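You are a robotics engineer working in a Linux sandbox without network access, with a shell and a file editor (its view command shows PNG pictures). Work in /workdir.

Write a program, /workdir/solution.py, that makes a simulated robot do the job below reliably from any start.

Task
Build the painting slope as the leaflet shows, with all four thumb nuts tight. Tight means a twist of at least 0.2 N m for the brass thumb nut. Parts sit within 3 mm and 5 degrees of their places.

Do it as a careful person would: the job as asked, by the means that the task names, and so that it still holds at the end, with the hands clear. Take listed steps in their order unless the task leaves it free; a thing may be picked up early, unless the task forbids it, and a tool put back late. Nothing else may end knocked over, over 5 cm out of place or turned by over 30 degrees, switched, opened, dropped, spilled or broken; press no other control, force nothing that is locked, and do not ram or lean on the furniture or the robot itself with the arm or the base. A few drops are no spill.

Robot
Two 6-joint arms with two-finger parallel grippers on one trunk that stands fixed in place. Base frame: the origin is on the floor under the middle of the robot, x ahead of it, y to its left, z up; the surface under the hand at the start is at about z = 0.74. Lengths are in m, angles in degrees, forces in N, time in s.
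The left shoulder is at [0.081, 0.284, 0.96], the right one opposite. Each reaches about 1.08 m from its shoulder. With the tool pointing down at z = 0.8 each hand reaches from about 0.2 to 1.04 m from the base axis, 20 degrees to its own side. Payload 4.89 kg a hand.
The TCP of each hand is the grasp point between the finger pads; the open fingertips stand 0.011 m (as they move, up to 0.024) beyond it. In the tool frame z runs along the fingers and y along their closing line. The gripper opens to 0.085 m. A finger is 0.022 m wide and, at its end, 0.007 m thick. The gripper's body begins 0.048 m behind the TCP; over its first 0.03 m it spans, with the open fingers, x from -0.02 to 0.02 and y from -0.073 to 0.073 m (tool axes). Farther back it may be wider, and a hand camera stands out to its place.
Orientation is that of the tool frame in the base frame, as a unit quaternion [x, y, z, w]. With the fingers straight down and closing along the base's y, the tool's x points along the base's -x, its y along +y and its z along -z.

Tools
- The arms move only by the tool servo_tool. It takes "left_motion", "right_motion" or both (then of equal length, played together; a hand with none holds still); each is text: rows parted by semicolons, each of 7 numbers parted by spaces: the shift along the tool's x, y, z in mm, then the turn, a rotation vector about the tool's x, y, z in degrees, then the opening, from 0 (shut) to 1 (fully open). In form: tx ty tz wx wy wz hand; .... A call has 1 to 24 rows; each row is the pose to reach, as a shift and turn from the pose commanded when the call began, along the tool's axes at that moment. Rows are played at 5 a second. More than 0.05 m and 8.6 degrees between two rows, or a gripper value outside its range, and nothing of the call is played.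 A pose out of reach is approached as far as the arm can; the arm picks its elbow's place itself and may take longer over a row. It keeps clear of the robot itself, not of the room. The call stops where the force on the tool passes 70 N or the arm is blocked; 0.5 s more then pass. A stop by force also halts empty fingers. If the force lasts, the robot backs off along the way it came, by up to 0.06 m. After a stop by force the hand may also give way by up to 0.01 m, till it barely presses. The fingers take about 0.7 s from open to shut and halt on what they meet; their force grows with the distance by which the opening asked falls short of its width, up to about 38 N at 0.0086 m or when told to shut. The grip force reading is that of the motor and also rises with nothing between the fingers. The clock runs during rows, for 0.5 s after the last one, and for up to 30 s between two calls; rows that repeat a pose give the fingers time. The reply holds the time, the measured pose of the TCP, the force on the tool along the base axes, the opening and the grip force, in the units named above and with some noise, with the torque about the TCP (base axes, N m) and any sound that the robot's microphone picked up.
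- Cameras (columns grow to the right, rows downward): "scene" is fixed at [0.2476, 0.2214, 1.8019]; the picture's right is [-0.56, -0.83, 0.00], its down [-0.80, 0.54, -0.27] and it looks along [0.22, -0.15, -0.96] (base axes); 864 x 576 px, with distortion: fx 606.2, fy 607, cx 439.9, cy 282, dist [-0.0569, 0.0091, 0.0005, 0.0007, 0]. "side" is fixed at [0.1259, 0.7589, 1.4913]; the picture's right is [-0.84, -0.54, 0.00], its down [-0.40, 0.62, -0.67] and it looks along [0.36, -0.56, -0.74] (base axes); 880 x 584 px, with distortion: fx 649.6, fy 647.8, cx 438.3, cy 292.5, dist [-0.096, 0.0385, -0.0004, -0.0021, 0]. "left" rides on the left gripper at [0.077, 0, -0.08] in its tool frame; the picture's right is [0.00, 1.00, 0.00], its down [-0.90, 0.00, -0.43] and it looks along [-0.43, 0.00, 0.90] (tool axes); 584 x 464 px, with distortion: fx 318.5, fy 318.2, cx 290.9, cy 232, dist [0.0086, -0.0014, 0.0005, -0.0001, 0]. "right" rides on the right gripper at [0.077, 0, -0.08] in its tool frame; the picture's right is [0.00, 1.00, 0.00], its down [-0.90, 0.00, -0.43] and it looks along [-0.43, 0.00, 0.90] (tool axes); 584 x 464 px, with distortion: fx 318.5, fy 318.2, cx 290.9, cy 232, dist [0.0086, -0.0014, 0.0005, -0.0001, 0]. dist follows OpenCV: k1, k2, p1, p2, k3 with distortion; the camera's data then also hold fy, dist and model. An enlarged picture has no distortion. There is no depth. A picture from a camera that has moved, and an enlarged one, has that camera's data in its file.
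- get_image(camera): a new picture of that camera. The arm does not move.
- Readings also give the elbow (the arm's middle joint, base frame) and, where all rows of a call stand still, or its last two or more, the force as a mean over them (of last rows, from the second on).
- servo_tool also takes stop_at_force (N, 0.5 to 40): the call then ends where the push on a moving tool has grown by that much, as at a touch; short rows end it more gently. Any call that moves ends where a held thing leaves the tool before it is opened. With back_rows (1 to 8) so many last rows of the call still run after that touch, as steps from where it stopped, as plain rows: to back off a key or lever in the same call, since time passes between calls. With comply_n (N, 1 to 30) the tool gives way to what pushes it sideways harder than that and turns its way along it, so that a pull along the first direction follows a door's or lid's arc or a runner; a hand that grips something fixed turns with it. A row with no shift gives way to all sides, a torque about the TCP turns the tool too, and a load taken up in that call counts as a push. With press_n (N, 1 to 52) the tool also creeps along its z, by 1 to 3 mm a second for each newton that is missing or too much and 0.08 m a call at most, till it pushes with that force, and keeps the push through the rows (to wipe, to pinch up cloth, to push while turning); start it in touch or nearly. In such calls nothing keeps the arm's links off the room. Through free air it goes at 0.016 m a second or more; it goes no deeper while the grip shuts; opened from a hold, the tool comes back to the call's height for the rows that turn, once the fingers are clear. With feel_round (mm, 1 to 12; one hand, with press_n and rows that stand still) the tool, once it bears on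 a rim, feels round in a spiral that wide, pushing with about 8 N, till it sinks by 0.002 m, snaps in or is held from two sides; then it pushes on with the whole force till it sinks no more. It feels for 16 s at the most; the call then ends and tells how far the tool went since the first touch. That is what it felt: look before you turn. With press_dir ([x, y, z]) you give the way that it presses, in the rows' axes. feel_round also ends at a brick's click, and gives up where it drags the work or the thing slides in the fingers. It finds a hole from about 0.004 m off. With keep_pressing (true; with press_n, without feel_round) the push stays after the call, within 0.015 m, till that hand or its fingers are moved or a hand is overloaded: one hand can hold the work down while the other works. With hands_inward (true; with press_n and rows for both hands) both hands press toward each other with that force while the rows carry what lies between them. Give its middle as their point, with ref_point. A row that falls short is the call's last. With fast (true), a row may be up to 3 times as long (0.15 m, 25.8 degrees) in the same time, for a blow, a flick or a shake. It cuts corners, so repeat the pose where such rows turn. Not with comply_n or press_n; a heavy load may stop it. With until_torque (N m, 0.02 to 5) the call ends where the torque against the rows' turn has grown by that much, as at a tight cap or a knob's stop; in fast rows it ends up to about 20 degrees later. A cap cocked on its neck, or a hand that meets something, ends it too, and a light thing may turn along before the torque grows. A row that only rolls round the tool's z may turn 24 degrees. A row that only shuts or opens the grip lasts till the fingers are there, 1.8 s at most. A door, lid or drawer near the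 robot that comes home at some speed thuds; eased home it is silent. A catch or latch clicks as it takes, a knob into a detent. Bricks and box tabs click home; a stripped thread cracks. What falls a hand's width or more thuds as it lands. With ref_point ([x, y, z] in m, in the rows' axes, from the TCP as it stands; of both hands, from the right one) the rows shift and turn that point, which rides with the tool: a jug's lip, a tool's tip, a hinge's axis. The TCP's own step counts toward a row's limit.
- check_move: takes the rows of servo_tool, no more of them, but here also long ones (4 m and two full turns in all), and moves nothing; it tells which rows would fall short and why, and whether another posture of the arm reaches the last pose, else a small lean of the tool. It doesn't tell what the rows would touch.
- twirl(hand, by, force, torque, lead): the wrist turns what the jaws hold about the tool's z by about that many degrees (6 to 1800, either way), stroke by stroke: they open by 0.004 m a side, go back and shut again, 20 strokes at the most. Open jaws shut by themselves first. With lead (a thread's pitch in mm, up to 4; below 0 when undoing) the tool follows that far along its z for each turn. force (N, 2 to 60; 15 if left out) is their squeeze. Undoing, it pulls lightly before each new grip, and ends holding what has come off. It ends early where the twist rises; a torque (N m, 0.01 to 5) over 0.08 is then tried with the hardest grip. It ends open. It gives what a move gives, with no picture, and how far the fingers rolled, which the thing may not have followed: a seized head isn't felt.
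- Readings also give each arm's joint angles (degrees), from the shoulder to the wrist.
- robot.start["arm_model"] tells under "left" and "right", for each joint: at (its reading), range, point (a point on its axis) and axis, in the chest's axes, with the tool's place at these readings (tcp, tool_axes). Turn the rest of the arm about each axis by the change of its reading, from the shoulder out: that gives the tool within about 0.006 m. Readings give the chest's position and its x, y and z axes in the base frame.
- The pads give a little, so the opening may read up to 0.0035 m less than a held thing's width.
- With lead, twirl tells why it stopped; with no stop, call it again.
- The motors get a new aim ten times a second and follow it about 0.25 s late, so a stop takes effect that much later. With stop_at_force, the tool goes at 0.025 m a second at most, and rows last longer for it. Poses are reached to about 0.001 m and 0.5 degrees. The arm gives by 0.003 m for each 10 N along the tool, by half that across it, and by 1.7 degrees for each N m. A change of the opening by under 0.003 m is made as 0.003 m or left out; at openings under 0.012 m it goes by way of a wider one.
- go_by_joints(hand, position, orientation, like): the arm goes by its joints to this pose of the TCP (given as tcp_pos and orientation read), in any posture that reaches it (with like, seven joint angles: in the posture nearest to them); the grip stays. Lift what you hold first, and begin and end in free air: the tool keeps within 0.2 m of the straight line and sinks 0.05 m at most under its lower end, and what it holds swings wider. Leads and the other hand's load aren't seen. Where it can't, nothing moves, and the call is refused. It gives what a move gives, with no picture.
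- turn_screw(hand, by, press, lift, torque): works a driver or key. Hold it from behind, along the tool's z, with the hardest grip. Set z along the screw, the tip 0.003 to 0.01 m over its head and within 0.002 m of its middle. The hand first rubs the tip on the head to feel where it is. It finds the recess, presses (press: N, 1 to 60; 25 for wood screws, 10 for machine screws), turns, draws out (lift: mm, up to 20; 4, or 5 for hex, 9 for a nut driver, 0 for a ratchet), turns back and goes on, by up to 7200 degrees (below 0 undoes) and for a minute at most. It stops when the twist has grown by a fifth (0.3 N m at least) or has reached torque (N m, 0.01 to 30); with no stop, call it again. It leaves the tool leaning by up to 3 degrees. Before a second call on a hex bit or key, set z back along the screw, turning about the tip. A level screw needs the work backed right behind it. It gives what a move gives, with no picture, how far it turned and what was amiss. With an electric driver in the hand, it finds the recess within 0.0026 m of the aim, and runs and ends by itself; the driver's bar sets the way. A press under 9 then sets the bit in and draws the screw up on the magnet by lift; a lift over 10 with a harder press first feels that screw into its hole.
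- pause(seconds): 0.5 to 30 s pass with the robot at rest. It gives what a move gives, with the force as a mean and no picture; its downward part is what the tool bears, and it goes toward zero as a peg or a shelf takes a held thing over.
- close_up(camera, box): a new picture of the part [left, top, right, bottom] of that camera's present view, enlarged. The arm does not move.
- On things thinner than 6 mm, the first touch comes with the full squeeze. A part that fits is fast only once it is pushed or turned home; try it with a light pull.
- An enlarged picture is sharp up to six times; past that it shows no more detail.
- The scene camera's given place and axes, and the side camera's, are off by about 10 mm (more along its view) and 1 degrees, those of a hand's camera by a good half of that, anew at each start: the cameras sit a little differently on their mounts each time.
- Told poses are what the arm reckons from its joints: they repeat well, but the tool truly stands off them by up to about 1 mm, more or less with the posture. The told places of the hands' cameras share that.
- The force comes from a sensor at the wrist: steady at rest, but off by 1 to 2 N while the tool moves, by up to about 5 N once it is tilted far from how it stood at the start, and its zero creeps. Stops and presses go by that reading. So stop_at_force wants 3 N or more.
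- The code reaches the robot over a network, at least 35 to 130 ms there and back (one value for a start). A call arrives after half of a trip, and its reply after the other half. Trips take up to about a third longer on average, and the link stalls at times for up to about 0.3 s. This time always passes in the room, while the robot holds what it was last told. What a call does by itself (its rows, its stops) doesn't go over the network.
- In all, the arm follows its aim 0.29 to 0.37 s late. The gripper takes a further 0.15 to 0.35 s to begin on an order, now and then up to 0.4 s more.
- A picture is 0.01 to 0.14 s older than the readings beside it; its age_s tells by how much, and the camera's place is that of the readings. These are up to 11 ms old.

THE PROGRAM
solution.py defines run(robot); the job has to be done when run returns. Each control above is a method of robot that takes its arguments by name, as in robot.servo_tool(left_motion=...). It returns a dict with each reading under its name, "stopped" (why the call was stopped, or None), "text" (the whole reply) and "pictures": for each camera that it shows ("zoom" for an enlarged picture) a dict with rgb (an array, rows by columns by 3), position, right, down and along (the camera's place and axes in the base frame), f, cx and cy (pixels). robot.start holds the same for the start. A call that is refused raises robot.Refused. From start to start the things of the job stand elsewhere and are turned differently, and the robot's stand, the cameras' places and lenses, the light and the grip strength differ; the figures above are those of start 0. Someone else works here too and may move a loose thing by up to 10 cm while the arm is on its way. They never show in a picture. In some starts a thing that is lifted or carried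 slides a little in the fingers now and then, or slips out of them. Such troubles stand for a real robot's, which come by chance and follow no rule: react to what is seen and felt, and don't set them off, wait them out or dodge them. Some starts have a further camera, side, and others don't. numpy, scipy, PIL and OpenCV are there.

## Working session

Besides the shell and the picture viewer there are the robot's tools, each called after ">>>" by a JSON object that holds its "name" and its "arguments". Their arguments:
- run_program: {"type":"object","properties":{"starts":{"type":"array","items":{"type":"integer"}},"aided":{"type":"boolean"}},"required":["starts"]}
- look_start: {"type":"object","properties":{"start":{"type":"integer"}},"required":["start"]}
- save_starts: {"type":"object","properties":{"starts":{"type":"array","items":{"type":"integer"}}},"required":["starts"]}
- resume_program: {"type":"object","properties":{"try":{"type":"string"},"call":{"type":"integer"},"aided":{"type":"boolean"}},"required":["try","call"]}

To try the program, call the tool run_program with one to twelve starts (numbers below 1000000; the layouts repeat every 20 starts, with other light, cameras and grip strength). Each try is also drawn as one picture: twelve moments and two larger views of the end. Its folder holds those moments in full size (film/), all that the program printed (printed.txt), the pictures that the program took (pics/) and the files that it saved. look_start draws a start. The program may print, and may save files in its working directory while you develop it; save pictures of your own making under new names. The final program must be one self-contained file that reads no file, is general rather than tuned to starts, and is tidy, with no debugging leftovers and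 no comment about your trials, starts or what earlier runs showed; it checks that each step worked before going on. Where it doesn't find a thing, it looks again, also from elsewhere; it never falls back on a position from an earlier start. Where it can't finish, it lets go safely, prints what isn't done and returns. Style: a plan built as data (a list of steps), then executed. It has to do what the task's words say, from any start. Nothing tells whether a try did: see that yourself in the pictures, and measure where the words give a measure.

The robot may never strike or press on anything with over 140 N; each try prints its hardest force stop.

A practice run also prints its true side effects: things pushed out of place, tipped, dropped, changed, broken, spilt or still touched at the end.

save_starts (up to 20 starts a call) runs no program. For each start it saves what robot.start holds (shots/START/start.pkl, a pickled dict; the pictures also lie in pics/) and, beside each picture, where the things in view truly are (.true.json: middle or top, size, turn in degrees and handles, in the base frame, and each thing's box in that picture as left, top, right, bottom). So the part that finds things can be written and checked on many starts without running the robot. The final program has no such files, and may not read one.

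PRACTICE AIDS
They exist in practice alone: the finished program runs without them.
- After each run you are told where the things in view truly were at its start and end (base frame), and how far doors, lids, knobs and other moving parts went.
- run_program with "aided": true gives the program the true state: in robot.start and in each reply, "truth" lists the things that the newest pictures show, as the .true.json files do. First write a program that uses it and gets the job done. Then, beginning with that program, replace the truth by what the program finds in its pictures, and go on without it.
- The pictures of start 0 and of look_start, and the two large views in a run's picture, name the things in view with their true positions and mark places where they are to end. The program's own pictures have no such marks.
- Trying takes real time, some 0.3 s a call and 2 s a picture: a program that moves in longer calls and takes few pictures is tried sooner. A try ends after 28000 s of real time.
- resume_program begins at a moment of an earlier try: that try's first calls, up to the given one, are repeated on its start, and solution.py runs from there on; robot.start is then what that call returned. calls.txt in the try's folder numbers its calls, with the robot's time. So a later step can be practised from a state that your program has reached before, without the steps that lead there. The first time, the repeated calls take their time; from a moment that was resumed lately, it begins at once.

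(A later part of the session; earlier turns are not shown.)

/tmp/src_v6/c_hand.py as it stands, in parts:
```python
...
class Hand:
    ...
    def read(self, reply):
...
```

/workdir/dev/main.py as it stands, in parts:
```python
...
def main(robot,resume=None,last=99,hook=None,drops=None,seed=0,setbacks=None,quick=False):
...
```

```bash
cd /workdir && sed -n 1,420p src/f_build.py
```

```text
from e_plan import *  # build: drop


# ---------------------------------------------------------------- building

@dataclass
class Grasp:
    cost: float
    hand: Hand
    hold: Hold
    opening: float = 0.0


HIGH = 110                       # above the mat, a height at which nothing can be in the way
ROUND_VIEWS = (                  # of the work: the point looked at, distance, yaw and lean
    ((0, 0), 290, -80, -15), ((0, 0), 270, -80, 15), ((-40, -110), 300, 0, 10), ((0, 0), 270, 0, 15),
    ((-30, 0), 290, 0, -10), ((-40, 110), 300, 0, 10), ((0, 0), 270, 80, 15), ((0, 0), 290, 80, -15))
SLIDES = sorted(itertools.product(range(0, 30, 5), (0, 8, -8, 18, -18, 30, -30, 45, -45)),   # down and round
                key=lambda slide: slide[0] + abs(slide[1]))
NUDGES = ((0, 0), (1.2, 0), (-1.2, 0), (0, 1), (0, -1))     # along and across a part that did not go in


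class Builder:
    def __init__(self, robot):
        self.robot = robot
        self.hands = [Hand(robot, side) for side in ("right", "left")]
        self.working = self.hands[0]
        self.scene = Scene()
        self.surveys = 0
        self.calibrated = False
        self.tried = []           # tool poses at which parts have been taken, so as to vary them

    # ------------------------------------------------------------ getting about

    def movers(self, hand, tool):
        load = [Thing(hand.load.shape, tool @ hand.load.pose)] if hand.load else []
        return [gripper(tool, hand.gap if hand.load else hand.opening * FULL_GAP), *load]

    def passable(self, hand, tool, more=()):
        movers = self.movers(hand, tool)
        return (hand.reaches(tool, -15) and self.scene.height(movers) > (45 if hand.load else HIGH)
                and self.scene.clear(movers, 15, more=more))

    def route(self, hand, target, more):
        """Up, across and down, no higher than it takes to clear everything."""
        for height in np.arange(min(hand.aim[2, 3], target[2, 3]), 1250, 15):
            start, end = (shift(z=max(height - tool[2, 3], 0)) @ tool for tool in (hand.aim, target))
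            middle = (start[:3, 3] + end[:3, 3]) / 2
            for turning_place in (None, start[:3, 3], end[:3, 3], (500, *middle[1:]), (500, 0, middle[2])):
                route = [start, end]
                if turning_place is not None:
                    route[1:1] = [pose(tool[:3, :3], turning_place) for tool in (start, end)]
                if all(self.passable(hand, tool, more) for a, b in zip(route, route[1:])
                       for tool in (a, *between(a, b, 25, 10))):
                    return route
        raise Setback(f"the {hand.side} arm has no free way")

    def travel(self, hand, target, more=()):
        """Goes to the target; with a load, or low over the table, the hand stops at a touch."""
        route = self.route(hand, target, more)
        if hand.load:
            hand.feel(*route, target)
        elif self.scene.height(self.movers(hand, target)) < HIGH or more:
            hand.fly(*route)
            hand.feel(target)
        else:
            hand.fly(*route, target)

    def park(self, hand):
        home = tool_at((350, 700 * hand.sign, 1050))
        if apart(hand.aim, home)[0] > 20:
            self.travel(hand, home)

    def use(self, hand):
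        self.working = hand
        self.park(self.other(hand))

    def other(self, hand):
        return next(other for other in self.hands if other is not hand)

    # ------------------------------------------------------------ looking

    def look_over(self, hand):
        """Pictures of the hand's half of the table, each time from somewhat other places."""
        self.use(hand)
        hand.opening = 1.0
        aside, views = (50, 10, 90)[self.surveys % 3], []
        for x, y in ((480, 330), (690, 330), (660, 60), (480, 60)):
            self.travel(hand, tool_at((x, y * hand.sign + aside, 1100), 0, 15))
            views.append(hand.look())
        return views

    def look_round(self, hand):
        """Pictures of the work from all sides."""
        self.use(hand)
        views = []
        for (x, y), away, yaw, lean in ROUND_VIEWS:
            tools = (tool_viewing(self.scene.work.pose[:3, 3] + (x - nearer, y + nearer * hand.sign / 2, 0),
                                  away + higher, yaw, lean) for nearer in (0, 40, 80) for higher in (0, 40))
            tool = next((tool for tool in tools if hand.reaches(tool) and self.passable(hand, tool)), None)
            if tool is not None:
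                self.travel(hand, tool)
                views.append(hand.look())
        return views

    def survey(self):
        """Finds out anew where everything is; the first time also how the cameras sit on the hands."""
        self.surveys += 1
        hands = self.hands[::1 if self.surveys % 2 else -1]
        overviews = {hand: self.look_over(hand) for hand in hands}
        views = sum(overviews.values(), [])
        if not self.scene.find_fixtures(Survey(views, self.surveys)):
            raise Setback("the base is not in sight")
        round_views = self.look_round(hands[1])
        if not self.calibrated:
            self.calibrate(overviews[hands[1]] + round_views)
            round_views = self.look_round(hands[0])
            self.calibrate(overviews[hands[0]] + round_views)
            self.scene.find_fixtures(Survey(views, self.surveys))
            self.calibrated = True
        work = self.scene.work
        work.pose = fit(work.shape, work.pose, round_views, (1.5, 1.5, 1.5, 0.5, 0.5, 0.5)).pose
        self.scene.take_stock(views + round_views, self.surveys)

    def calibrate(self, views):
        found = fit_mount(self.scene.work, views)
        note("calibrated", len(views), found.score, to_twist(views[0].camera.mount), to_twist(found.pose))  # build: drop
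        if found.score < 0.8:
            raise Setback("the pictures of the base do not agree")
        self.scene.work.pose = found.pose

    def look_closely(self, hand, thing):
        """Two pictures of a thing, from its left and its right."""
        self.use(hand)
        hand.opening = 1.0
        along = 0 if thing.shape is NUT else (heading(thing.pose[:3, 0]) + 90) % 180 - 90
        above = np.r_[thing.middle[:2], thing.surface[:, 2].max() + 15 - 40 * (thing.shape is CHEEK)]
        above[2] = max(above[2], TABLE + 30)
        turns = sorted((0, 180), key=lambda turn: abs((along + turn - yaw_of(hand.aim) + 180) % 360 - 180)
                       + 2 * abs((along + turn + 180) % 360 - 180))
        pairs = (-70, 70), (-120, 10), (-10, 120)
        for turn, back, sides in itertools.product((*turns, 90, -90), (30, 80, -20), pairs):
            tools = [tool_at(above, along + turn) @ shift(back, side, -130) for side in sides]
            if all(hand.reaches(tool) and self.passable(hand, tool) for tool in tools):
                views = []
                for tool in sorted(tools, key=lambda tool: apart(hand.aim, tool)[0]):
                    self.travel(hand, tool)
                    views.append(hand.look())
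                return views
        thing.doubted += 1
        raise Setback(f"the {hand.side} camera cannot get near the {thing.shape.name}")

    def inspect(self, hand, thing):
        """Makes sure which part a loose thing is and how it lies; returns the pictures."""
        views = self.look_closely(hand, thing)
        wanted = [step.shape for step in self.scene.to_do()]
        shapes = [shape for shape in family_of(thing.shape) if shape in wanted]
        found, merit = recognise(thing, shapes, views, self.scene.things(thing), self.scene.mat, fine=True)
        note("inspected", hand.side, found.shape.name, merit, found.middle, found.middle - thing.middle, angle(found.pose[:3, 2], Z))  # build: drop
        if merit < GOOD:
            thing.doubted += 1
            raise Setback(f"the {thing.shape.name} is not where it was seen")
        thing.shape, thing.pose = found.shape, found.pose
        return views

    # ------------------------------------------------------------ taking a part

    def effort(self, hand, tool):
        return (abs(yaw_of(tool)) + 0.3 * norm(tool[:2, 3] - hand.shoulder[:2]) + 2 * tilt(tool)
                + 100 * np.clip(hand.mishaps - 1, 0, 2))

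    def best_seat(self, hand, step, held):
        """The effort and the turn with which the hand can set in a part that it holds so; else None."""
        options = []
        for turn in symmetries(step.shape):
            tool = self.scene.seat(step) @ turn @ inv(held)
            swings = (-45, 0, 45) if step.shape is NUT else (0,)
            if tilt(tool) < 35 and all(hand.reaches(shift(z=rise) @ tool @ spin(Z, swing), 5)
                                       for rise in (0, 80) for swing in swings):
                options.append((self.effort(hand, tool @ spin(Z, swings[-1])), turn))
        return min(options, key=lambda option: option[0], default=None)

    def best_grasp(self, thing, step):
        """The easiest way to take the thing without touching anything else, or None."""
        grasps, endings = [], {}
        for hold in holds(thing.shape):
            tool = thing.pose @ hold.tool
            if tilt(tool) > 50 or thing.shape is NUT and abs(tool[2, 1]) > 0.35:
                continue
            for hand in self.hands:
                if hand.reaches(tool, 5) and hand.reaches(shift(z=60) @ tool, 5):
                    key = hand, hold.cost, hold.tool[0, 0] > 0 and thing.shape is CHEEK
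                    if hold.final and thing.shape is step.shape and key not in endings:
                        endings[key] = self.best_seat(hand, step, inv(hold.tool))
                    ending = endings.get(key) if hold.final else None
                    repeats = sum(alike(tool, earlier, 8) for earlier in self.tried)
                    grasps.append(Grasp(hold.cost + self.effort(hand, tool) + 250 * repeats
                                        + (ending[0] if ending else DETOUR_COST), hand, hold))
        best = None
        for grasp in sorted(grasps, key=lambda grasp: grasp.cost):
            if best and best.cost < grasp.cost:
                break
            tool, width = thing.pose @ grasp.hold.tool, grasp.hold.width
            for spare, margin, penalty in ((12, 3, 0), (6, 1, 150)):
                movers = [gripper(tool, width),
                          *(gripper(tool @ shift(z=-back), width + spare) for back in (0, 15, 35))]
                if self.scene.height(movers) > margin / 4 and self.scene.clear(movers, margin, thing):
                    cost = grasp.cost + penalty + 300 * self.scene.cluttered(movers[1], margin)
                    if not best or cost < best.cost:
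                        best = Grasp(cost, grasp.hand, grasp.hold, width + spare)
        return best

    def choose(self, step):
        """The loose thing to take next and a grasp, if there is one: first what is in the way or on top."""
        scene, options = self.scene, []
        for thing in scene.loose:
            in_the_way = scene.in_the_way(thing, step)
            may_do = thing.shape is step.shape or thing.shape in family_of(step.shape) and not thing.doubted
            if (in_the_way or may_do) and not (thing.shape is NUT and scene.seat_of(thing)):
                grasp = self.best_grasp(thing, step)
                options.append(((not in_the_way, thing.shape is not step.shape, thing.doubted, not grasp,
                                 scene.buried(thing), not scene.aloft(thing), grasp and grasp.cost), thing, grasp))
        if not options:
            raise Setback(f"no {step.shape.name} is in sight")
        return min(options, key=lambda option: option[0])[1:]

    def push_free(self, thing, step):
        """Slides a part that is hemmed in along its length, till the fingers have room round it."""
        scene, first, others = self.scene, thing.pose, self.scene.things(thing)
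        rooms = [min(distance(thing, other), 2) - 1 for other in others]
        for length, turn, flip, hand in itertools.product(
                (35, 70, 105), range(0, 360, 30 if thing.shape is NUT else 180), (0, 180), self.hands):
            yaw = heading(first[:3, 0]) + turn
            way, points = spin(Z, yaw)[:3, 0], thing.surface
            rear = points[points @ way < (points @ way).min() + 6]
            start = tool_at(np.r_[rear.mean(axis=0)[:2], rear[:, 2].max() - 5 + fingertip(0)] - 21 * way, yaw + flip)
            end = shift(*(length + 7) * way) @ start
            if (abs(yaw_of(start)) <= 90 and hand.reaches(start, 5) and hand.reaches(end, 5)
                    and scene.clear([gripper(tool, 0) for tool in (start, *between(start, end, 15, 9))], 1, thing)
                    and all(distance(Thing(thing.shape, shift(*part * way) @ first), other) > room
                            for part in range(length, 0, -10) for other, room in zip(others, rooms))):
                thing.pose = shift(*length * way) @ first
                if self.best_grasp(thing, step):
                    self.use(hand)
                    hand.opening = 0.0
                    self.travel(hand, start)
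                    hand.go(end, stop_at_force=5)
                    hand.fly(shift(*-4 * way) @ hand.aim, shift(*-4 * way + 60 * Z) @ hand.aim)
                    return
                thing.pose = first
        thing.doubted += 1
        raise Setback(f"the fingers have no room round the {thing.shape.name}")

    def take(self, grasp, thing, views, more=()):
        """Closes the fingers on the thing after a last look from just above it."""
        hand, hold = grasp.hand, grasp.hold
        hand.opening = grasp.opening / FULL_GAP
        self.travel(hand, thing.pose @ hold.tool @ shift(z=-35 - 25 * bool(more)), more)
        view, blockers = hand.look(), [*self.scene.things(thing), *more]
        spread = (1, 1, 1, 4, 4, 1) if thing.shape is NUT else (1, 1, 1, 1, 0.5, 0.5) if views else (2, 2, 2, 2, 1, 1)
        found = fit(thing.shape, thing.pose, [*views, view], spread, blockers)
        last = fit(thing.shape, found.pose, [view], (0.5, 0.5, 0.5, 0.5, 0.3, 0.3), blockers)
        note("again", found.score, last.score, to_twist(inv(thing.pose) @ found.pose))  # build: drop
        if last.score < 0.45:
            raise Setback(f"the {thing.shape.name} is no longer where it was seen")
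        thing.pose, target = found.pose, found.pose @ hold.tool
        self.tried.append(target)
        hand.feel(target @ shift(z=-22))
        if hand.go(target, stop_at_force=5):
            if apart(hand.pose, target)[0] > 3:
                raise Setback(f"the fingers met something beside the {thing.shape.name}")
            hand.fly(hand.aim @ shift(z=-1.5))
        hand.grip(0)
        held = squared(thing.shape, inv(hand.pose) @ thing.pose, hand.gap)
        note("gap", hand.gap, hold.width, hand.force)  # build: drop
        if held is None:
            raise Setback(f"the fingers missed the {thing.shape.name}")
        hand.load = Thing(thing.shape, held)

    def pick_up(self, grasp, thing, views):
        """Takes the thing and lifts it a little; puts it back if it sticks or slides in the fingers."""
        hand = grasp.hand
        self.take(grasp, thing, views)
        self.scene.loose.remove(thing)
        gripped, held, step = hand.aim, hand.load.pose, self.scene.seat_of(thing)
        way = -gripped[:3, 2] if tilt(gripped) < 20 else Z
        path = self.way_off(hand, step) if step else [shift(*25 * way) @ gripped]
        if (hand.go(*path, stop_at_force=4.5) or not self.measure_load(hand, hand.look())
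                or apart(held, hand.load.pose)[0] > 8):
            if hand.gap > 4:
                hand.go(gripped, stop_at_force=6)
            self.release(hand)
            raise Setback(f"the {thing.shape.name} did not come up")

    def way_off(self, hand, step):
        """Tool poses that take the load off the step's seat: its lower end first, so that it does not jam."""
        part, up = hand.pose @ hand.load.pose, self.scene.seat(step)[:3, 2]
        along = part[:3, 0] * np.copysign(1, part[:3, 0] @ up)
        higher_end = part[:3, 3] + SPAN * along
        level = (shift(*higher_end) @ spin(unit(np.cross(up, along)), 90 - angle(along, up))
                 @ shift(*-higher_end) @ hand.aim)
        rise = step.entry + 5 - (higher_end - self.scene.seat(step)[:3, 3]) @ up
        return [level, shift(*max(rise, 0) * up) @ level]

    def measure_load(self, hand, view):
        """Finds how the part sits in the fingers now, for it may have slid or swung; returns whether it could."""
        load, fall = hand.load, -hand.pose[2, :3] * (1, 0, 1)
        if hand.gap < 4:
            return False
        spread = (2, 2, 2, 4, 4, 0.5) if load.shape is NUT else (3, 1.5, 2, 1.5, 3, 1)
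        best = Fit(hand.pose @ load.pose)
        for slide, swing in SLIDES:
            guess = hand.pose @ shift(*slide * fall + 20 * Z) @ spin(Y, swing) @ shift(z=-20) @ load.pose
            found = fit(load.shape, guess, [view], spread, [self.scene.work])
            best = found if found.score > best.score + 0.03 and found.count > 25 else best
            if best.score > 0.72:
                break
        note("held", best.score, best.marks, to_twist(inv(hand.pose @ load.pose) @ best.pose), hand.gap, best.count)  # build: drop
        if best.score > 0.6:
            load.pose = inv(hand.pose) @ best.pose
        return best.score > 0.6

    def check_load(self, hand):
        """Measures the load, which has to be there; returns the picture."""
        view = hand.look()
        if not self.measure_load(hand, view):
            raise Setback(f"the {hand.load.shape.name} has slipped")
        return view

    def release(self, hand, back=30):
        hand.grip(hand.gap + 8)
        hand.load = None
        hand.go(hand.aim @ shift(z=-back), stop_at_force=6)

    def fetch(self, step):
        """Returns a hand that holds the step's part so that it can be set in."""
        for _ in range(8):
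            thing, grasp = self.choose(step)
            hand = grasp.hand if grasp else self.hands[int(thing.middle[1] > 0)]
            views = self.inspect(hand, thing)
            if thing.shape is not step.shape and not self.scene.in_the_way(thing, step):
                thing.doubted += 1
                continue
            grasp = self.best_grasp(thing, step)
            if not grasp:
                self.push_free(thing, step)
                continue
            note("grasp", grasp.hand.side, grasp.cost, grasp.hold.final, grasp.opening, to_twist(grasp.hold.tool @ DOWN), yaw_of(thing.pose @ grasp.hold.tool), tilt(thing.pose @ grasp.hold.tool))  # build: drop
            self.pick_up(grasp, thing, views if grasp.hand is hand else self.inspect(grasp.hand, thing))
            hand = grasp.hand
            way_is_free = not any(self.scene.in_the_way(other, step) for other in self.scene.loose)
            if thing.shape is step.shape and way_is_free:
                if grasp.hold.final and self.best_seat(hand, step, hand.load.pose):
                    return hand
                if thing.shape in (CHEEK, TIE, LEDGE) and self.hand_over(hand, step):
                    hand = self.other(hand)
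                    if self.best_seat(hand, step, hand.load.pose):
                        return hand
            self.lay_down(hand)
        raise Setback(f"no {step.shape.name} could be taken the right way")

    # ------------------------------------------------------------ changing the hold

    def hand_over(self, giver, step):
        """Passes a long part that was taken from its side to the other hand, which takes its top."""
        taker, given, options = self.other(giver), inv(giver.load.pose), []
        for hold in holds(step.shape):
            room = abs(hold.tool[0, 3] - given[0, 3])
            ending = (hold.final and room > 47 and 55 < angle(hold.tool[:3, 2], given[:3, 2]) < 115
                      and self.best_seat(taker, step, inv(hold.tool)))
            for turn, height in itertools.product(range(0, 360, 20), (840, 880, 920)) if ending else ():
                upright = inv(frame(X, -(hold.tool[:3, 2] + given[:3, 2]) * (0, 1, 1)))
                part = shift(*self.scene.mat.pose[:2, 3] - (50, 0), height) @ spin(Z, turn) @ upright
                tools = {giver: part @ given, taker: part @ hold.tool}
                facing = all(tool[1, 2] * hand.sign < -0.4 for hand, tool in tools.items())
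                if (facing and all(hand.reaches(tool @ shift(z=-back), 10) for hand, tool in tools.items()
                                   for back in (0, 80))
                        and self.passable(giver, tools[giver]) and self.scene.clear([gripper(tools[taker], 40)], 15)):
                    options.append((hold.cost + ending[0] + sum(abs(yaw_of(tool)) for tool in tools.values())
                                    + height + 10 * max(75 - room, 0), tools[giver], hold))
        if not options:
            return False
        _, tool, hold = min(options, key=lambda option: option[0])
        self.travel(giver, tool)
        self.check_load(giver)
        fingers, part = self.movers(giver, giver.pose)
        self.take(Grasp(0, taker, hold, hold.width + 14), part, [], [fingers, part])
        giver.grip(giver.gap + 16)
        giver.load = None
        giver.fly(giver.aim @ shift(z=-80))
        self.park(giver)
        self.check_load(taker)
        return True

    def lay_down(self, hand, rise=25):
        """Lowers the load from that height on a free place of the mat, as nearly upright as the hold allows."""
        shape, scene = hand.load.shape, self.scene
        held = max((hand.load.pose @ turn for turn in symmetries(shape)), key=lambda held: -held[2, 2])
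        if shape is NUT:
            held = held @ spin(Z, heading(inv(held)[:3, 2]) + 90)
        back = -inv(held)[:3, 2]
        roll = np.degrees(np.arctan2(back[1], back[2]))
        options = []
        for swing, turn in itertools.product((50, 35), range(0, 360, 45)):
            lying = spin(Z, turn) @ spin(X, np.sign(roll) * max(abs(roll) - swing, 0))
            underside = Thing(shape, lying).surface[:, 2].min()
            low = min(underside, gripper(lying @ inv(held), hand.gap + 8).surface[:, 2].min())
            for x, y in itertools.product(range(-150, 151, 15), range(-360, 361, 15)):
                part = shift(*apply(scene.mat.pose, (x, y, 0))[:2], TABLE + 10.5 - low) @ lying
                tool = part @ inv(held)
                cost = abs(yaw_of(tool)) + norm(part[:2, 3] - (500, 50)) / 2 + 40 * (underside - low) - 2 * swing
                options.append((cost, part, tool))
        options.sort(key=lambda option: option[0])
        for margin, (_, part, tool) in itertools.product((25, 12), options):
            movers = Thing(shape, part), gripper(tool, hand.gap + 12)
            if (hand.reaches(tool, 10) and (ground(scene.mat, movers[0].surface, -12) > TABLE).all()
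                    and scene.clear(movers[:1], margin) and scene.clear(movers[1:], margin / 2)
                    and not any(scene.cluttered(mover, 10) for mover in movers)):
                self.travel(hand, shift(z=rise) @ tool)
                if hand.go(tool, stop_at_force=4):
```

```bash
cd /workdir && sed -n 420,640p src/f_build.py
```

```text
                if hand.go(tool, stop_at_force=4):
                    hand.fly(shift(z=1.5) @ hand.aim)
                self.release(hand)
                scene.loose.append(Thing(shape, shift(z=TABLE + 9 - movers[0].surface[:, 2].min()) @ part))
                note("laid", scene.loose[-1].middle, roll, tilt(tool))  # build: drop
                return
        raise Setback(f"there is no free place for the {shape.name}")

    # ------------------------------------------------------------ setting in

    def line_up(self, hand, seat, height, spread):
        """Measures load and work in one picture; returns the twist from above the seat to the load."""
        view, work = self.check_load(hand), self.scene.work
        carried = Thing(hand.load.shape, hand.pose @ hand.load.pose)
        found = fit(work.shape, work.pose, [view], spread, [carried, *self.scene.things(work)])
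        note("work", found.score, found.marks, to_twist(inv(work.pose) @ found.pose))  # build: drop
        if found.score < 0.45:
            raise Setback("the base is no longer where it was seen")
        work.pose = found.pose
        off = to_twist(inv(work.pose @ seat @ shift(z=height)) @ carried.pose)
        note("off", off)  # build: drop
        return off

    def lower(self, hand, step, path):
        """Lowers the load, feeling a cheek or nut in if it bears on a rim; returns whether it went in."""
        def misfit_now():
            if hand.gap < 4:
                raise Setback(f"the {step.shape.name} has slipped out")
            note("down", self.scene.misfit(step, hand.pose @ hand.load.pose), hand.force)  # build: drop
            return self.scene.misfit(step, hand.pose @ hand.load.pose)

        hand.go(*path, step=5, stop_at_force=7 if step.shape is NUT else 8)
        if step.shape in (CHEEK, NUT) and step.guided < misfit_now()[2] < step.entry + 4:
            down = inv(hand.aim)[:3, :3] @ -self.scene.seat(step)[:3, 2]
            hand.play([hand.aim] * 2, press_n=9, feel_round=3, press_dir=down.round(4).tolist())
        if step.shape is not NUT:
            self.measure_load(hand, hand.look())       # if only one end went in, it has swung in the fingers
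        off = misfit_now()
        return off[2] < step.guided and abs(off[4]) < 3

    def set_in(self, hand, step):
        """Lines the load up over its seat and lowers it, a little aside each time that it does not go in."""
        def tool(height, nudge=(0, 0)):
            target = self.scene.work.pose @ seat @ shift(*nudge, height) @ inv(hand.load.pose)
            if tilt(target) > 40:
                raise Setback(f"the {step.shape.name} has swung round in the fingers")
            return target

        seat, hover = step.seat @ self.best_seat(hand, step, hand.load.pose)[1], step.entry + 5
        self.travel(hand, tool(hover + 20))
        self.line_up(hand, seat, hover + 20, (3, 3, 1.5, 0.3, 0.3, 0.7))
        for nudge in NUDGES:
            for again in range(3):
                hand.feel(*[tool(hover + 4) @ spin(X + Y + Z, 1)] * bool(again), tool(hover))
                off = self.line_up(hand, seat, hover, (1, 1, 0.5, 0.1, 0.1, 0.3))
                if norm(off[:2]) < 0.8 and (step.shape is NUT or abs(off[5]) < 0.25) and norm(off[3:5]) < 2:
                    break
            if self.lower(hand, step, [tool(hover - 2, nudge), tool(step.lowest, nudge)]):
                return
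            hand.fly(*self.way_off(hand, step))
        raise Setback(f"the {step.shape.name} does not go in")

    def tighten(self, hand, step):
        """Turns the nut down its stud till the twist has risen; returns whether it did."""
        held = inv(next(final_holds(NUT)).tool)
        for torque in NUT_TORQUES:
            off = self.scene.misfit(step, hand.pose @ held)
            if not hand.load or norm(off[:2]) > 3 or off[3] > 4:
                ending = self.best_seat(hand, step, held)
                if not ending:
                    raise Setback(f"the {hand.side} hand does not reach the nut")
                tool = self.scene.seat(step) @ ending[1] @ shift(z=2.5) @ inv(held)
                hand.grip(38)
                hand.load = None
                if apart(hand.aim, tool)[0] > 20:
                    self.travel(hand, tool @ shift(z=-30))
                    hand.feel(tool)
                else:
                    hand.fly(tool)
            reason = hand.twirl(torque)
            note("twirl", reason, to_twist(inv(self.scene.seat(step)) @ hand.pose @ DOWN), hand.gap)  # build: drop
            tight = "rose to the torque" in reason or any(
                float(twist) >= min(NUT_TORQUES) for twist in re.findall(r"about ([\d.]+) N m", reason))
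            if tight:
                break
        self.release(hand)
        return tight

    def measure_seated(self, hand, step):
        """The part at the step's seat as it truly stands, now among the loose ones; None if it is not there."""
        scene, work = self.scene, self.scene.work
        expected = Thing(step.shape, scene.seat(step))
        views = self.look_closely(hand, expected)
        others = [thing for thing in scene.loose if not scene.at_seat(step, thing)]
        work.pose = fit(work.shape, work.pose, views, (2, 2, 1, 0.3, 0.3, 0.7), [expected, *others]).pose
        found = scene.fit_seated(step, views)
        note("seated", found.score, found.marks, scene.misfit(step, found.pose))  # build: drop
        part = Thing(step.shape, found.pose)
        scene.loose = others + [part] * bool(found.score > 0.55)
        return part if part in scene.loose else None

    def press_home(self, hand, step, part):
        """Pushes a part that hangs on its pegs, studs or slots down with the shut fingertips."""
        lean = self.scene.misfit(step, part.pose)[4]
        place = NOTCH_X if step.shape is CHEEK else -50 * np.sign(lean) * (abs(lean) > 0.5)
        top = cheek_height(place) + 8 if step.shape is CHEEK else step.shape.corners[:, 2].max()
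        spot = self.scene.seat(step) @ shift(place, 0, top + fingertip(0) - 1)
        tool = min((spot @ spin(Z, flip) @ DOWN for flip in (0, 180)), key=lambda tool: abs(yaw_of(tool)))
        hand.opening = 0.0
        self.travel(hand, tool @ shift(z=-step.entry - 15))
        hand.go(tool, step=5, stop_at_force=12)
        hand.fly(hand.aim @ shift(z=-30))

    def finish(self, hand, step):
        """Makes the part at the step's seat fast and checks it there."""
        if step.shape is NUT:
            if not self.tighten(hand, step):
                raise Setback("the nut does not get tight")
        elif hand.load:
            self.release(hand)
        part = self.measure_seated(hand, step)
        if part and step.shape is not NUT and self.scene.at_seat(step, part) and not self.scene.is_home(step, part):
            self.press_home(hand, step, part)
            part = self.measure_seated(hand, step)
        if not part:
            raise Setback("the part is not seen in its place")
        if self.scene.is_home(step, part):
            self.scene.loose.remove(part)
            self.scene.set_done([*self.scene.done, step])

    def do(self, step):
        """Does a step; a part that is at its seat already is only taken off again if it will not go home."""
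        if any(self.scene.at_seat(step, thing) for thing in self.scene.loose):
            held = inv(next(final_holds(step.shape)).tool)
            hand = min(self.hands, key=lambda hand: (self.best_seat(hand, step, held) or [np.inf])[0])
            self.use(hand)
            self.finish(hand, step)
        if step not in self.scene.done and not any(
                step.shape is NUT and self.scene.at_seat(step, thing) for thing in self.scene.loose):
            hand = self.fetch(step)
            self.set_in(hand, step)
            self.finish(hand, step)
        if step not in self.scene.done:
            raise Setback("the part is not right in its place")
        for hand in self.hands:
            hand.mishaps = 0

    # ------------------------------------------------------------ setbacks

    def free_hands(self):
        """Lays down what a hand still holds and lifts both hands clear."""
        for hand in self.hands:
            hand.rest()
            if hand.gap < 4 or self.other(hand).load:
                hand.load = None
        for hand in sorted(self.hands, key=lambda hand: bool(hand.load)):
            if hand.load:
                hand.go(shift(z=30) @ hand.aim, stop_at_force=6)
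                self.use(hand)
                rise = 25 if self.measure_load(hand, hand.look()) else 150     # it may hang far down
                if hand.gap > 4:
                    hand.feel(shift(z=rise - 20) @ hand.aim)
                    self.lay_down(hand, rise)
            if hand.load or hand.pose[2, 3] < 950:
                self.release(hand, 60)
            hand.unwind()

    def leave(self):
        """Lets go of everything, on whatever is below if need be, and takes both hands away."""
        with contextlib.suppress(Setback, self.robot.Refused):
            self.free_hands()
        for hand in self.hands:
            with contextlib.suppress(Setback, self.robot.Refused):
                if hand.load:
                    hand.go(shift(z=TABLE - hand.aim[2, 3]) @ hand.aim, stop_at_force=4)
                    self.release(hand, 80)
                self.park(hand)


MOST_SETBACKS = 9                # in a row
MOST_TURNS = 120                 # of steps and surveys in all


def build(builder):
    """Does the steps in their order; it surveys the table first, after each setback, and at the end."""
    setbacks, surveyed = 0, False
    surveyed = builder.calibrated and not builder.lost  # build: drop
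    for _ in range(MOST_TURNS):
        steps = builder.scene.to_do()
        if surveyed and not steps or setbacks > MOST_SETBACKS:
            break
        checkpoint(builder, steps, not surveyed)  # build: drop
        try:
            if surveyed:
                builder.do(steps[0])
                print(f"{steps[0].name}: in place")
                setbacks, surveyed = 0, len(steps) > 1
            else:
                builder.free_hands()
                builder.survey()
                if not builder.scene.complete:       # a part that has been overlooked may lie in the way
                    builder.survey()
                surveyed = True
        except (Setback, builder.robot.Refused) as setback:
            print(f"{steps[0].name if steps else 'last check'}: {setback}")
            builder.working.mishaps += 1
            setbacks, surveyed = setbacks + 1, False


def run(robot):
    builder = Builder(robot)
    build(builder)
    builder.leave()
    undone = [step.name for step in builder.scene.to_do()]
    print("Not done: " + ", ".join(undone) if undone else "The painting slope is built.")
def checkpoint(*a): pass  # build: drop
```

```bash
cd /workdir && cat src/e_plan.py; grep -n '^==' runs/022_start100/out.txt runs/022_start111/out.txt runs/022_start112/out.txt | grep -i nut
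```

```text
from d_find import *  # build: drop


# ---------------------------------------------------------------- the plan

@dataclass(eq=False)
class Step:
    name: str
    shape: Shape
    seat: np.ndarray         # where the part ends, in the base's frame
    entry: float             # how far above its seat it first meets its counterpart,
    guided: float            # how far above it is surely led by that,
    lowest: float = -1.0     # and how far down the fingers take it


ACROSS = spin(Z, 90)
RAIL_TOPS = {-STUD_X: LOW_SEAT + 24, STUD_X: cheek_height(STUD_X) + 12}

PLAN = [
    *(Step(f"cheek {n}", CHEEK, shift(y=y), TENON_LENGTH, 8.5) for n, y in enumerate((SPAN, -SPAN), 1)),
    Step("tie bar", TIE, shift(NOTCH_X, 0, NOTCH_FLOOR) @ ACROSS, 30, 9),
    *(Step(f"slat {n}", SLAT, shift(x, 0, cheek_height(x)) @ spin(Y, -SLOPE) @ shift(z=4.5) @ ACROSS,
           PEG_LENGTH, 5.7, -1 if n == 1 else 4.3) for n, x in enumerate(PEG_XS[::-1], 1)),
    Step("thin rail", RAIL, shift(STUD_X, 0, RAIL_TOPS[STUD_X] - 6) @ ACROSS, 24.5, 21),
    Step("thick ledge", LEDGE, shift(-STUD_X, 0, RAIL_TOPS[-STUD_X] - 12) @ ACROSS, 36.5, 33),
    *(Step(f"thumb nut {n}", NUT, shift(x, y, RAIL_TOPS[x] + 9), 12.5, 9.5, 5)
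      for n, (x, y) in enumerate(itertools.product((-STUD_X, STUD_X), (-SPAN, SPAN)), 1)),
]
NUT_TORQUES = (0.27, 0.27, 0.27, 0.24, 0.22, 0.22)       # N m, asked for in turn: a weak grip gives less


def assembly(steps):
    shape = base_shape()
    for step in steps:
        shape.add(step.shape, step.seat)
    return shape


def covers(upper, lower):
    """Whether the part of one step keeps that of an earlier step from coming off."""
    return (PLAN.index(upper) > PLAN.index(lower)
            and distance(Thing(upper.shape, upper.seat), Thing(lower.shape, shift(z=8) @ lower.seat)) < -0.5)


# ---------------------------------------------------------------- ways to hold a part

@dataclass
class Hold:
    tool: np.ndarray         # in the part's frame
    width: float             # of the part between the fingers
    cost: float
    final: bool = False      # whether the part can be set in from it


GRIPS = {                        # from above: width, height of the fingertips, places along the part
    CHEEK: (14, 9, (20, 0, 40)), TIE: (10, -4, (-28, -10, -45, 10, 30)), NUT: (26, -4, (0,)),
    SLAT: (20, 0.5, (-10, -35, 15, 40)), RAIL: (24, 0.5, (-10, -35, 15, 40)), LEDGE: (24, 0, (-10, -35, 15, 40)),
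}
REGRASP_COST = 600
DETOUR_COST = 900                # of a grasp after which the part has to be laid down or passed on


def final_holds(shape):
    width, tips, places = GRIPS[shape]
    for (rank, place), flip in itertools.product(enumerate(places), (0, 180) if shape is CHEEK else (0,)):
        yield Hold(shift(place, 0, tips + fingertip(width)) @ spin(Z, flip) @ DOWN, width, 100 * rank, True)


def side_holds(shape):
    """Holds across a long part from all round it, for one that lies on its side or leans."""
    places = PEG_XS[:4] - 2 if shape is CHEEK else (0, 25, -25, 50, -50, 72, -72, 106, -106)
    best_place = 0 if shape in (SLAT, RAIL) else 50       # the others need room for a second hand
    for place, face, slant in itertools.product(places, range(0, 360, 90), (0, 10, -10, 20, -20)):
        roll = spin(X, face + slant)
        section = apply(inv(roll), shape.surface[abs(shape.surface[:, 0] - place) < 11])
        (_, left, low), (_, right, high) = section.min(axis=0), section.max(axis=0)
        if right - left < 60:
            for rank, depth in enumerate(np.minimum(high - low, 16) * np.array([0.85, 0.7, 0.55])):
                tool = roll @ shift(place, (left + right) / 2, high - depth + fingertip(right - left))
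                for flip in (0, 180):
                    yield Hold(tool @ spin(Z, flip) @ DOWN, right - left,
                               REGRASP_COST + 2 * abs(abs(place) - best_place) + 15 * abs(slant) + 60 * rank)


def leaning_holds():
    """Holds across a nut's wheel at a slant to its axis, for one that is not upright."""
    for lean, aside, depth in itertools.product(range(-165, 180, 15), (0, 5, -5), (4, 1.5)):
        yield Hold(spin(Y, lean) @ shift(aside, 0, fingertip(26) - depth) @ DOWN, 26,
                   REGRASP_COST + 8 * abs(lean) + 400 * (abs(lean) > 150) + 8 * abs(aside) - 20 * depth)


@functools.cache
def holds(shape):
    spare = [Hold(turn @ hold.tool, hold.width, hold.cost) for hold in leaning_holds()
             for turn in symmetries(NUT)] if shape is NUT else list(side_holds(shape))
    return [Hold(turn @ hold.tool, hold.width, hold.cost, True)
            for hold in final_holds(shape) for turn in symmetries(shape)] + spare


def squared(shape, held, gap):
    """The pose in the tool frame to which the flat fingers have turned a part; None if the gap fits none."""
    def section(part):
        points = apply(part, shape.surface)
        return points[abs(points[:, 0]) < 11 + 10 * (shape is NUT)]

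    normals = [unit(np.cross(held[:3, 2], np.cross(Y, held[:3, 2]))) if shape is NUT else held[:3, 1], held[:3, 2]]
    if len(section(held)):
        pivot = section(held).mean(axis=0)
        for normal in sorted(normals, key=lambda normal: -abs(normal[1])):
            turn = pose(Rotation.align_vectors([Y], [normal * np.copysign(1, normal[1])])[0].as_matrix())
            part = shift(*pivot) @ turn @ shift(*-pivot) @ held
            sides = section(part)[:, 1]
            if -4.5 < gap - np.ptp(sides) < 2.5:
                return shift(y=-(sides.min() + sides.max()) / 2) @ part


def tilt(tool):
    return angle(tool[:3, 2], -Z)


def gripper(tool, gap):
    return Thing(hand_shape(round(gap)), tool)


def misfit(step, pose_in_base):
    """The twist from the step's seat to a part, leaving out turns that change nothing."""
    if step.shape is NUT:
        local = inv(step.seat) @ pose_in_base
        return np.r_[local[:3, 3], angle(local[:3, 2], Z), 0, 0]
    return min((to_twist(inv(step.seat) @ pose_in_base @ turn) for turn in symmetries(step.shape)),
               key=lambda twist: norm(twist[3:]))


# ---------------------------------------------------------------- the table

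class Scene:
    """What is known of the things on the table. The work is the base with all that is built on it."""

    def __init__(self):
        self.work = self.mat = self.leaflet = self.table = None
        self.done, self.loose = [], []
        self.complete = False     # whether the last search found all loose parts
        self.clutter = np.zeros((0, 3))

    def things(self, but=None):
        return [thing for thing in (self.work, self.leaflet, *self.loose) if thing and thing is not but]

    def set_done(self, steps):
        self.done, self.work.shape = steps, assembly(steps)

    def to_do(self):
        return [step for step in PLAN if step not in self.done]

    def seat(self, step):
        return self.work.pose @ step.seat

    def seat_of(self, thing):
        return next((step for step in self.to_do() if self.at_seat(step, thing)), None)

    def misfit(self, step, part_pose):
        return misfit(step, inv(self.work.pose) @ part_pose)

    def height(self, movers):
        """How far the lowest of the movers is above the mat or the table."""
        points = np.concatenate([mover.surface for mover in movers])
        return (points[:, 2] - (ground(self.mat, points, 1) if self.mat else TABLE)).min()

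    def clear(self, movers, margin, but=None, more=()):
        return all(distance(mover, thing) > margin for thing in (*self.things(but), *more) for mover in movers)

    def cluttered(self, mover, margin):
        near = self.clutter[norm(self.clutter - mover.pose[:3, 3], axis=1) < 140]
        return len(near) > 0 and (mover.clearance(near) < margin).sum() > 2

    def in_the_way(self, thing, step):
        """Whether a loose thing lies where the step's part and the fingers have to pass."""
        part = [self.seat(step) @ shift(z=rise) for rise in range(0, 90, 8)]
        hold = next(final_holds(step.shape))
        movers = [Thing(step.shape, place) for place in part] + [gripper(part[1] @ hold.tool, hold.width + 8)]
        return any(distance(mover, thing) < 1.5 for mover in movers)

    def aloft(self, thing):
        return thing.surface[:, 2].max() > TABLE + 27 and distance(thing, self.work) < 3

    def buried(self, thing):
        """Whether another loose thing lies on this one."""
        lifted, lowered = (Thing(thing.shape, shift(z=rise) @ thing.pose) for rise in (5, -5))
        return any(distance(lifted, other) < min(distance(lowered, other) - 3, 0)
                   for other in self.loose if other is not thing)

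    def at_seat(self, step, thing):
        """Whether the thing is the step's part and has begun to go in."""
        off = self.misfit(step, thing.pose) if thing.shape is step.shape else np.full(6, 99)
        return norm(off[:2]) < 3 and off[2] < step.entry + 2 and norm(off[3:]) < 13

    def is_home(self, step, thing):
        off = self.misfit(step, thing.pose)
        highest = off[2] + (-0.8 if step.shape is NUT else SPAN * np.radians(abs(off[4])))
        return norm(off[:2]) < 2 and highest < 1.8 and norm(off[3:]) < (7 if step.shape is NUT else 4)

    def fit_seated(self, step, views):
        """Fits the step's part at its seat, where it was last seen, and at heights where it may be stuck."""
        others = [thing for thing in self.things() if not self.at_seat(step, thing)]
        guesses = [thing.pose for thing in self.loose if self.at_seat(step, thing)]
        best = Fit(self.seat(step))
        for guess in [best.pose, *guesses, *(best.pose @ shift(z=rise) for rise in np.arange(4, step.entry + 3, 4))]:
            found = fit(step.shape, guess, views, (0.7, 0.7, 2, 1.5, 1.5, 0.5), others)
            best = found if found.score > best.score + 0.05 else best
            if best.score > 0.8:
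                break
        return best

    def find_fixtures(self, survey):
        """Finds the work, the mat and the leaflet; returns whether the work is there."""
        self.leaflet = find_fixture(survey, LEAFLET_PATTERN, (10, 15, 1, 0.1, 0.1, 2))[0] or self.leaflet
        self.mat = find_fixture(survey, MAT_PATTERN, (2, 2, 2, 0.1, 0.1, 0.3))[0] or self.mat
        self.table = self.mat and survey.table_top(self.mat)
        base, score = find_fixture(survey, BASE_PATTERN, (3, 3, 4, 1, 1, 1))
        if not self.done:
            self.work = Thing(BASE, base.pose) if score > 0.3 else None
            return bool(self.work and self.mat)
        guesses = [self.work.pose] + ([base.pose, base.pose @ spin(Z, 180)] if base else [])
        found = max((fit(self.work.shape, guess, survey.views, (3, 3, 2, 0.5, 0.5, 1)) for guess in guesses),
                    key=lambda result: result.score)
        note("work found", found.score, to_twist(inv(self.work.pose) @ found.pose))  # build: drop
        if found.score > 0.4:
            self.work.pose = found.pose
        return found.score > 0.4

    def stays(self, step, views):
        """Whether a part that was set in is still home, as far as it can be seen."""
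        blockers = [Thing(assembly(other for other in self.done if other is not step), self.work.pose), *self.loose]
        part = Thing(step.shape, self.seat(step))
        views = best_views(part, views, blockers, 4)
        found = fit(step.shape, part.pose, views, (0.5, 0.5, 0.5, 0.5, 0.3, 0.3), blockers)
        note("  stays", step.name, found.score, found.count)  # build: drop
        return found.score > 0.55 or found.count < 60

    def find_loose(self, views, seed):
        """Finds the parts that are not built in: at their seats, where they were, or anywhere."""
        self.loose = [thing for thing in self.loose if not self.seat_of(thing)]
        for step in PLAN[:max(map(PLAN.index, self.done), default=-1) + 2]:
            if step not in self.done:
                found = self.fit_seated(step, best_views(Thing(step.shape, self.seat(step)), views, self.things(), 4))
                self.loose[:0] = [Thing(step.shape, found.pose)] * bool(found.score > 0.65)
        wanted = [step.shape for step in self.to_do()]
        for thing in list(self.loose):
            others = self.things(thing)
            found, merit = appraise(thing, best_views(thing, views, others), others, self.mat)
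            if thing.shape in wanted and (self.seat_of(thing) or merit > SURE and not thing.doubted):
                wanted.remove(thing.shape)
                thing.pose = found.pose
            else:
                self.loose.remove(thing)
        survey = Survey(views, seed, [self.mat, *self.things()], self.table)
        for thing in self.things():
            survey.carve(thing)
        parts = find_parts(survey, wanted, self.things(), self.mat)
        self.loose += [thing for thing, _ in parts]
        self.complete = sum(merit > GOOD for _, merit in parts) == len(wanted)
        self.clutter = survey.clutter()
        for thing in self.loose: note("  loose", thing.shape.name, thing.middle, angle(thing.pose[:3, 2], Z), heading(thing.pose[:3, 0]))  # build: drop

    def take_stock(self, views, seed):
        """Finds the loose parts, and takes back the steps whose parts have come off."""
        self.find_loose(views, seed)
        seen = [step for step in self.done if self.stays(step, views)]
        staying = [step for step in self.done if step in seen or any(covers(other, step) for other in seen)]
        if staying != self.done:
            self.set_done(staying)
            self.find_loose(views, seed)
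runs/022_start100/out.txt:362:== 10 thumb nut 1 call 677  real 1591 cpu 181
runs/022_start100/out.txt:381:== 11 thumb nut 2 call 710  real 1972 cpu 194
runs/022_start100/out.txt:389:== 11 thumb nut 2 call 726 lost real 2015 cpu 204
runs/022_start100/out.txt:405:== 11 thumb nut 2 call 764  real 2107 cpu 223
runs/022_start100/out.txt:427:== 12 thumb nut 3 call 796  real 2533 cpu 234
runs/022_start100/out.txt:446:== 13 thumb nut 4 call 828  real 2907 cpu 243
runs/022_start100/out.txt:465:== 13 thumb nut 4 call 861 lost real 3275 cpu 251
runs/022_start111/out.txt:329:== 10 thumb nut 1 call 612  real 1440 cpu 159
runs/022_start111/out.txt:337:== 10 thumb nut 1 call 629 lost real 1488 cpu 170
runs/022_start111/out.txt:353:== 10 thumb nut 1 call 666  real 1589 cpu 191
runs/022_start111/out.txt:360:== 10 thumb nut 1 call 680 lost real 1661 cpu 204
runs/022_start111/out.txt:376:== 10 thumb nut 1 call 718  real 1754 cpu 223
runs/022_start111/out.txt:394:== 11 thumb nut 2 call 748  real 2133 cpu 236
runs/022_start111/out.txt:401:== 11 thumb nut 2 call 761 lost real 2181 cpu 246
runs/022_start111/out.txt:417:== 11 thumb nut 2 call 800  real 2280 cpu 267
runs/022_start111/out.txt:435:== 12 thumb nut 3 call 828  real 2652 cpu 278
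runs/022_start111/out.txt:454:== 13 thumb nut 4 call 861  real 3019 cpu 286
runs/022_start111/out.txt:478:== 13 thumb nut 4 call 907 lost real 3353 cpu 300
runs/022_start112/out.txt:264:== 10 thumb nut 1 call 484  real 1055 cpu 104
runs/022_start112/out.txt:283:== 11 thumb nut 2 call 517  real 1533 cpu 114
runs/022_start112/out.txt:302:== 12 thumb nut 3 call 549  real 1925 cpu 123
runs/022_start112/out.txt:310:== 12 thumb nut 3 call 566 lost real 1975 cpu 129
runs/022_start112/out.txt:326:== 12 thumb nut 3 call 603  real 2066 cpu 148
runs/022_start112/out.txt:344:== 13 thumb nut 4 call 631  real 2447 cpu 156
runs/022_start112/out.txt:352:== 13 thumb nut 4 call 648 lost real 2487 cpu 160
runs/022_start112/out.txt:368:== 13 thumb nut 4 call 686  real 2561 cpu 179
runs/022_start112/out.txt:387:== 13 thumb nut 4 call 718 lost real 2896 cpu 184
```

```bash
cd /workdir && ls runs/022_start112/*.pkl && cat > solution.py <<'E'
import sys; sys.path[:0]=['/workdir/dev','/workdir/src']
from main import main
def hook(b,step,lost):
    for h in b.hands: h.read(b.robot.last) if getattr(b.robot,'last',None) else None
    b.scene.table=1; b.scene.complete=True
def run(robot): main(robot,resume='022_start112/ck484.pkl',hook=hook,setbacks=3,last=11)
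E
cat dev/rec.py; sed -n 478,490p runs/022_start112/calls.txt | cut -c1-200; head -5 runs/025_start101/out.txt
```

```text
runs/022_start112/ck0.pkl
runs/022_start112/ck104.pkl
runs/022_start112/ck128.pkl
runs/022_start112/ck154.pkl
runs/022_start112/ck170.pkl
runs/022_start112/ck207.pkl
runs/022_start112/ck232.pkl
runs/022_start112/ck256.pkl
runs/022_start112/ck282.pkl
runs/022_start112/ck314.pkl
runs/022_start112/ck352.pkl
runs/022_start112/ck376.pkl
runs/022_start112/ck392.pkl
runs/022_start112/ck429.pkl
runs/022_start112/ck457.pkl
runs/022_start112/ck484.pkl
runs/022_start112/ck517.pkl
runs/022_start112/ck549.pkl
runs/022_start112/ck55.pkl
runs/022_start112/ck566.pkl
runs/022_start112/ck603.pkl
runs/022_start112/ck631.pkl
runs/022_start112/ck648.pkl
runs/022_start112/ck686.pkl
runs/022_start112/ck718.pkl
runs/022_start112/ck80.pkl
runs/022_start112/log.pkl
# recording wrapper: keeps every picture with the gap, logs calls
import pickle, time, numpy as np
class Rec:
    def __init__(s,robot):
        s.robot=robot; s.start=robot.start; s.Refused=robot.Refused; s.last=robot.start; s.n=0; s.log=[]; s.name=''; s.truth=robot.start.get('truth'); s.f=open('calls.log','w'); s.t0=time.time()
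    def __getattr__(s,k):
        fn=getattr(s.robot,k)
        def call(**kw):
            t=time.time(); r=fn(**kw); s.n+=1
            if 'left_tcp_pos' in r: s.last=r
            if r.get('truth'): s.truth=r['truth']
            for c,p in r['pictures'].items():
                cam=kw.get('camera'); q={a:b for a,b in p.items() if a!='rgb'}
                q.update(n=s.n,cam=cam,name=s.name,file='pics/%03d_%s.png'%(s.n,c),gap=s.last.get(str(cam)+'_finger_gap',0)*1000,truth=r.get('truth'))
                s.log.append(q); s.save()
            o={a:b for a,b in kw.items() if 'motion' not in a}
            side=[a[:-7] for a in kw if 'motion' in a] or ([kw['hand']] if 'hand' in kw else [])
            msg='%d %.0fs(%.1f) %s %s %s'%(s.n,time.time()-s.t0,time.time()-t,k,side,o)
            for h in side:
                if h+'_tcp_pos' in r: msg+=' p%s F%s T%s g%.1f/%.0fN'%(np.round(np.array(r[h+'_tcp_pos'])*1000,1).tolist(),r[h+'_ft_force'],r[h+'_torque'],r[h+'_finger_gap']*1000,r[h+'_finger_force'])
            if r.get('stopped'): msg+=' STOP '+str(r['stopped'])
            extra=[l for l in r['text'].split('\n') if not l.startswith(('left_','right_','chest','time_s','stopped')) and 'joints allow' not in l and k not in('get_image','close_up')]
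            s.f.write(msg+' '+' | '.join(extra)+'\n'); s.f.flush()
            return r
        return call
    def save(s): pickle.dump(s.log,open('log.pkl','wb'))
def load(run):
    from PIL import Image
    log=pickle.load(open(run+'/log.pkl','rb'))
    import glob,os
    fs=sorted((f for f in glob.glob(run+'/pics/*.png') if not os.path.basename(f).startswith('000_')),key=lambda f:int(os.path.basename(f).split('_')[0]))
    for q,f in zip(log,fs): q['file']='pics/'+os.path.basename(f)
    class P(dict):
        def __missing__(d,k):
            if k=='rgb': return np.array(Image.open(run+'/'+d['file']).convert('RGB'))
            raise KeyError(k)
    return [P(q) for q in log]
478 1014.9 s get_image
479 1016.5 s servo_tool
480 1018.8 s servo_tool
481 1021.8 s servo_tool
482 1021.8 s get_image
483 1024.2 s servo_tool
484 1024.2 s get_image
485 1033.7 s servo_tool
486 1033.8 s get_image
487 1036.1 s servo_tool
488 1036.2 s get_image
489 1041.8 s servo_tool
490 1045.9 s servo_tool
== 12 thumb nut 3 call 995  real 0 cpu 1
inspected left nut 0.87 [503.93  52.19 756.4 ] [-0.76  0.11 -0.32] 2.15
grasp left 458.68 True 38 [ 0.    0.   20.03  0.    0.   60.  ] 60.0 2.15
again 0.82 0.9 [-0.03  0.17  0.36 -1.68  0.79 -0.  ]
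gap 25.7 26 [ 0.47 -0.31  1.09]
```

>>> {"name": "resume_program", "arguments": {"try": "022_start112", "call": 484}}

```text
start 112: the program ran to its end; ended at 1486 s after 65 calls; force stops 0; side effects: none; picture: runs/026_start112/film.png
truly, at the start (base frame, m): slope base middle [0.649, 0.025, 0.757], turned -5.0 degrees; sloping cheek middle [0.599, -0.175, 0.793], turned -89.0 degrees; sloping cheek middle [0.6, -0.23, 0.793], turned -89.0 degrees; notched tie bar middle [0.601, -0.28, 0.761], turned 1.0 degrees; beech slat middle [0.586, 0.162, 0.753], turned 1.0 degrees; beech slat middle [0.586, 0.211, 0.753], turned 1.0 degrees; beech slat middle [0.585, 0.26, 0.753], turned 1.0 degrees; beech slat middle [0.585, 0.309, 0.753], turned 1.0 degrees; beech slat middle [0.584, 0.358, 0.753], turned 1.0 degrees; thick ledge middle [0.463, -0.002, 0.761], turned -89.0 degrees; thin rail middle [0.41, -0.002, 0.755], turned -89.0 degrees; brass thumb nut middle [0.451, -0.337, 0.756], turned 91.0 degrees; brass thumb nut middle [0.656, -0.336, 0.756], turned 95.0 degrees; brass thumb nut middle [0.581, -0.336, 0.756], turned 91.0 degrees; brass thumb nut middle [0.389, -0.302, 0.756], turned -13.0 degrees; grey drawing board middle [0.558, 0.004, 0.748], turned -89.0 degrees
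truly, at the end (base frame, m): slope base middle [0.652, 0.025, 0.757], turned -6.0 degrees; sloping cheek middle [0.742, 0.016, 0.798], turned -6.0 degrees; sloping cheek middle [0.563, 0.034, 0.8], turned -6.0 degrees; notched tie bar middle [0.654, 0.038, 0.788], turned -6.0 degrees; beech slat middle [0.647, -0.029, 0.79], turned -6.0 degrees; beech slat middle [0.653, 0.023, 0.804], turned -6.0 degrees; beech slat middle [0.655, 0.049, 0.811], turned -6.0 degrees; beech slat middle [0.65, -0.003, 0.797], turned -6.0 degrees; beech slat middle [0.658, 0.075, 0.818], turned -6.0 degrees; thick ledge middle [0.644, -0.057, 0.794], turned 175.0 degrees; thin rail middle [0.661, 0.106, 0.824], turned -6.0 degrees; brass thumb nut middle [0.555, -0.048, 0.814], turned 105.0 degrees; brass thumb nut middle [0.656, -0.336, 0.756], turned 95.0 degrees; brass thumb nut middle [0.581, -0.336, 0.756], turned 91.0 degrees; brass thumb nut middle [0.734, -0.066, 0.812], turned 5.0 degrees; grey drawing board middle [0.558, 0.004, 0.748], turned -89.0 degrees
```

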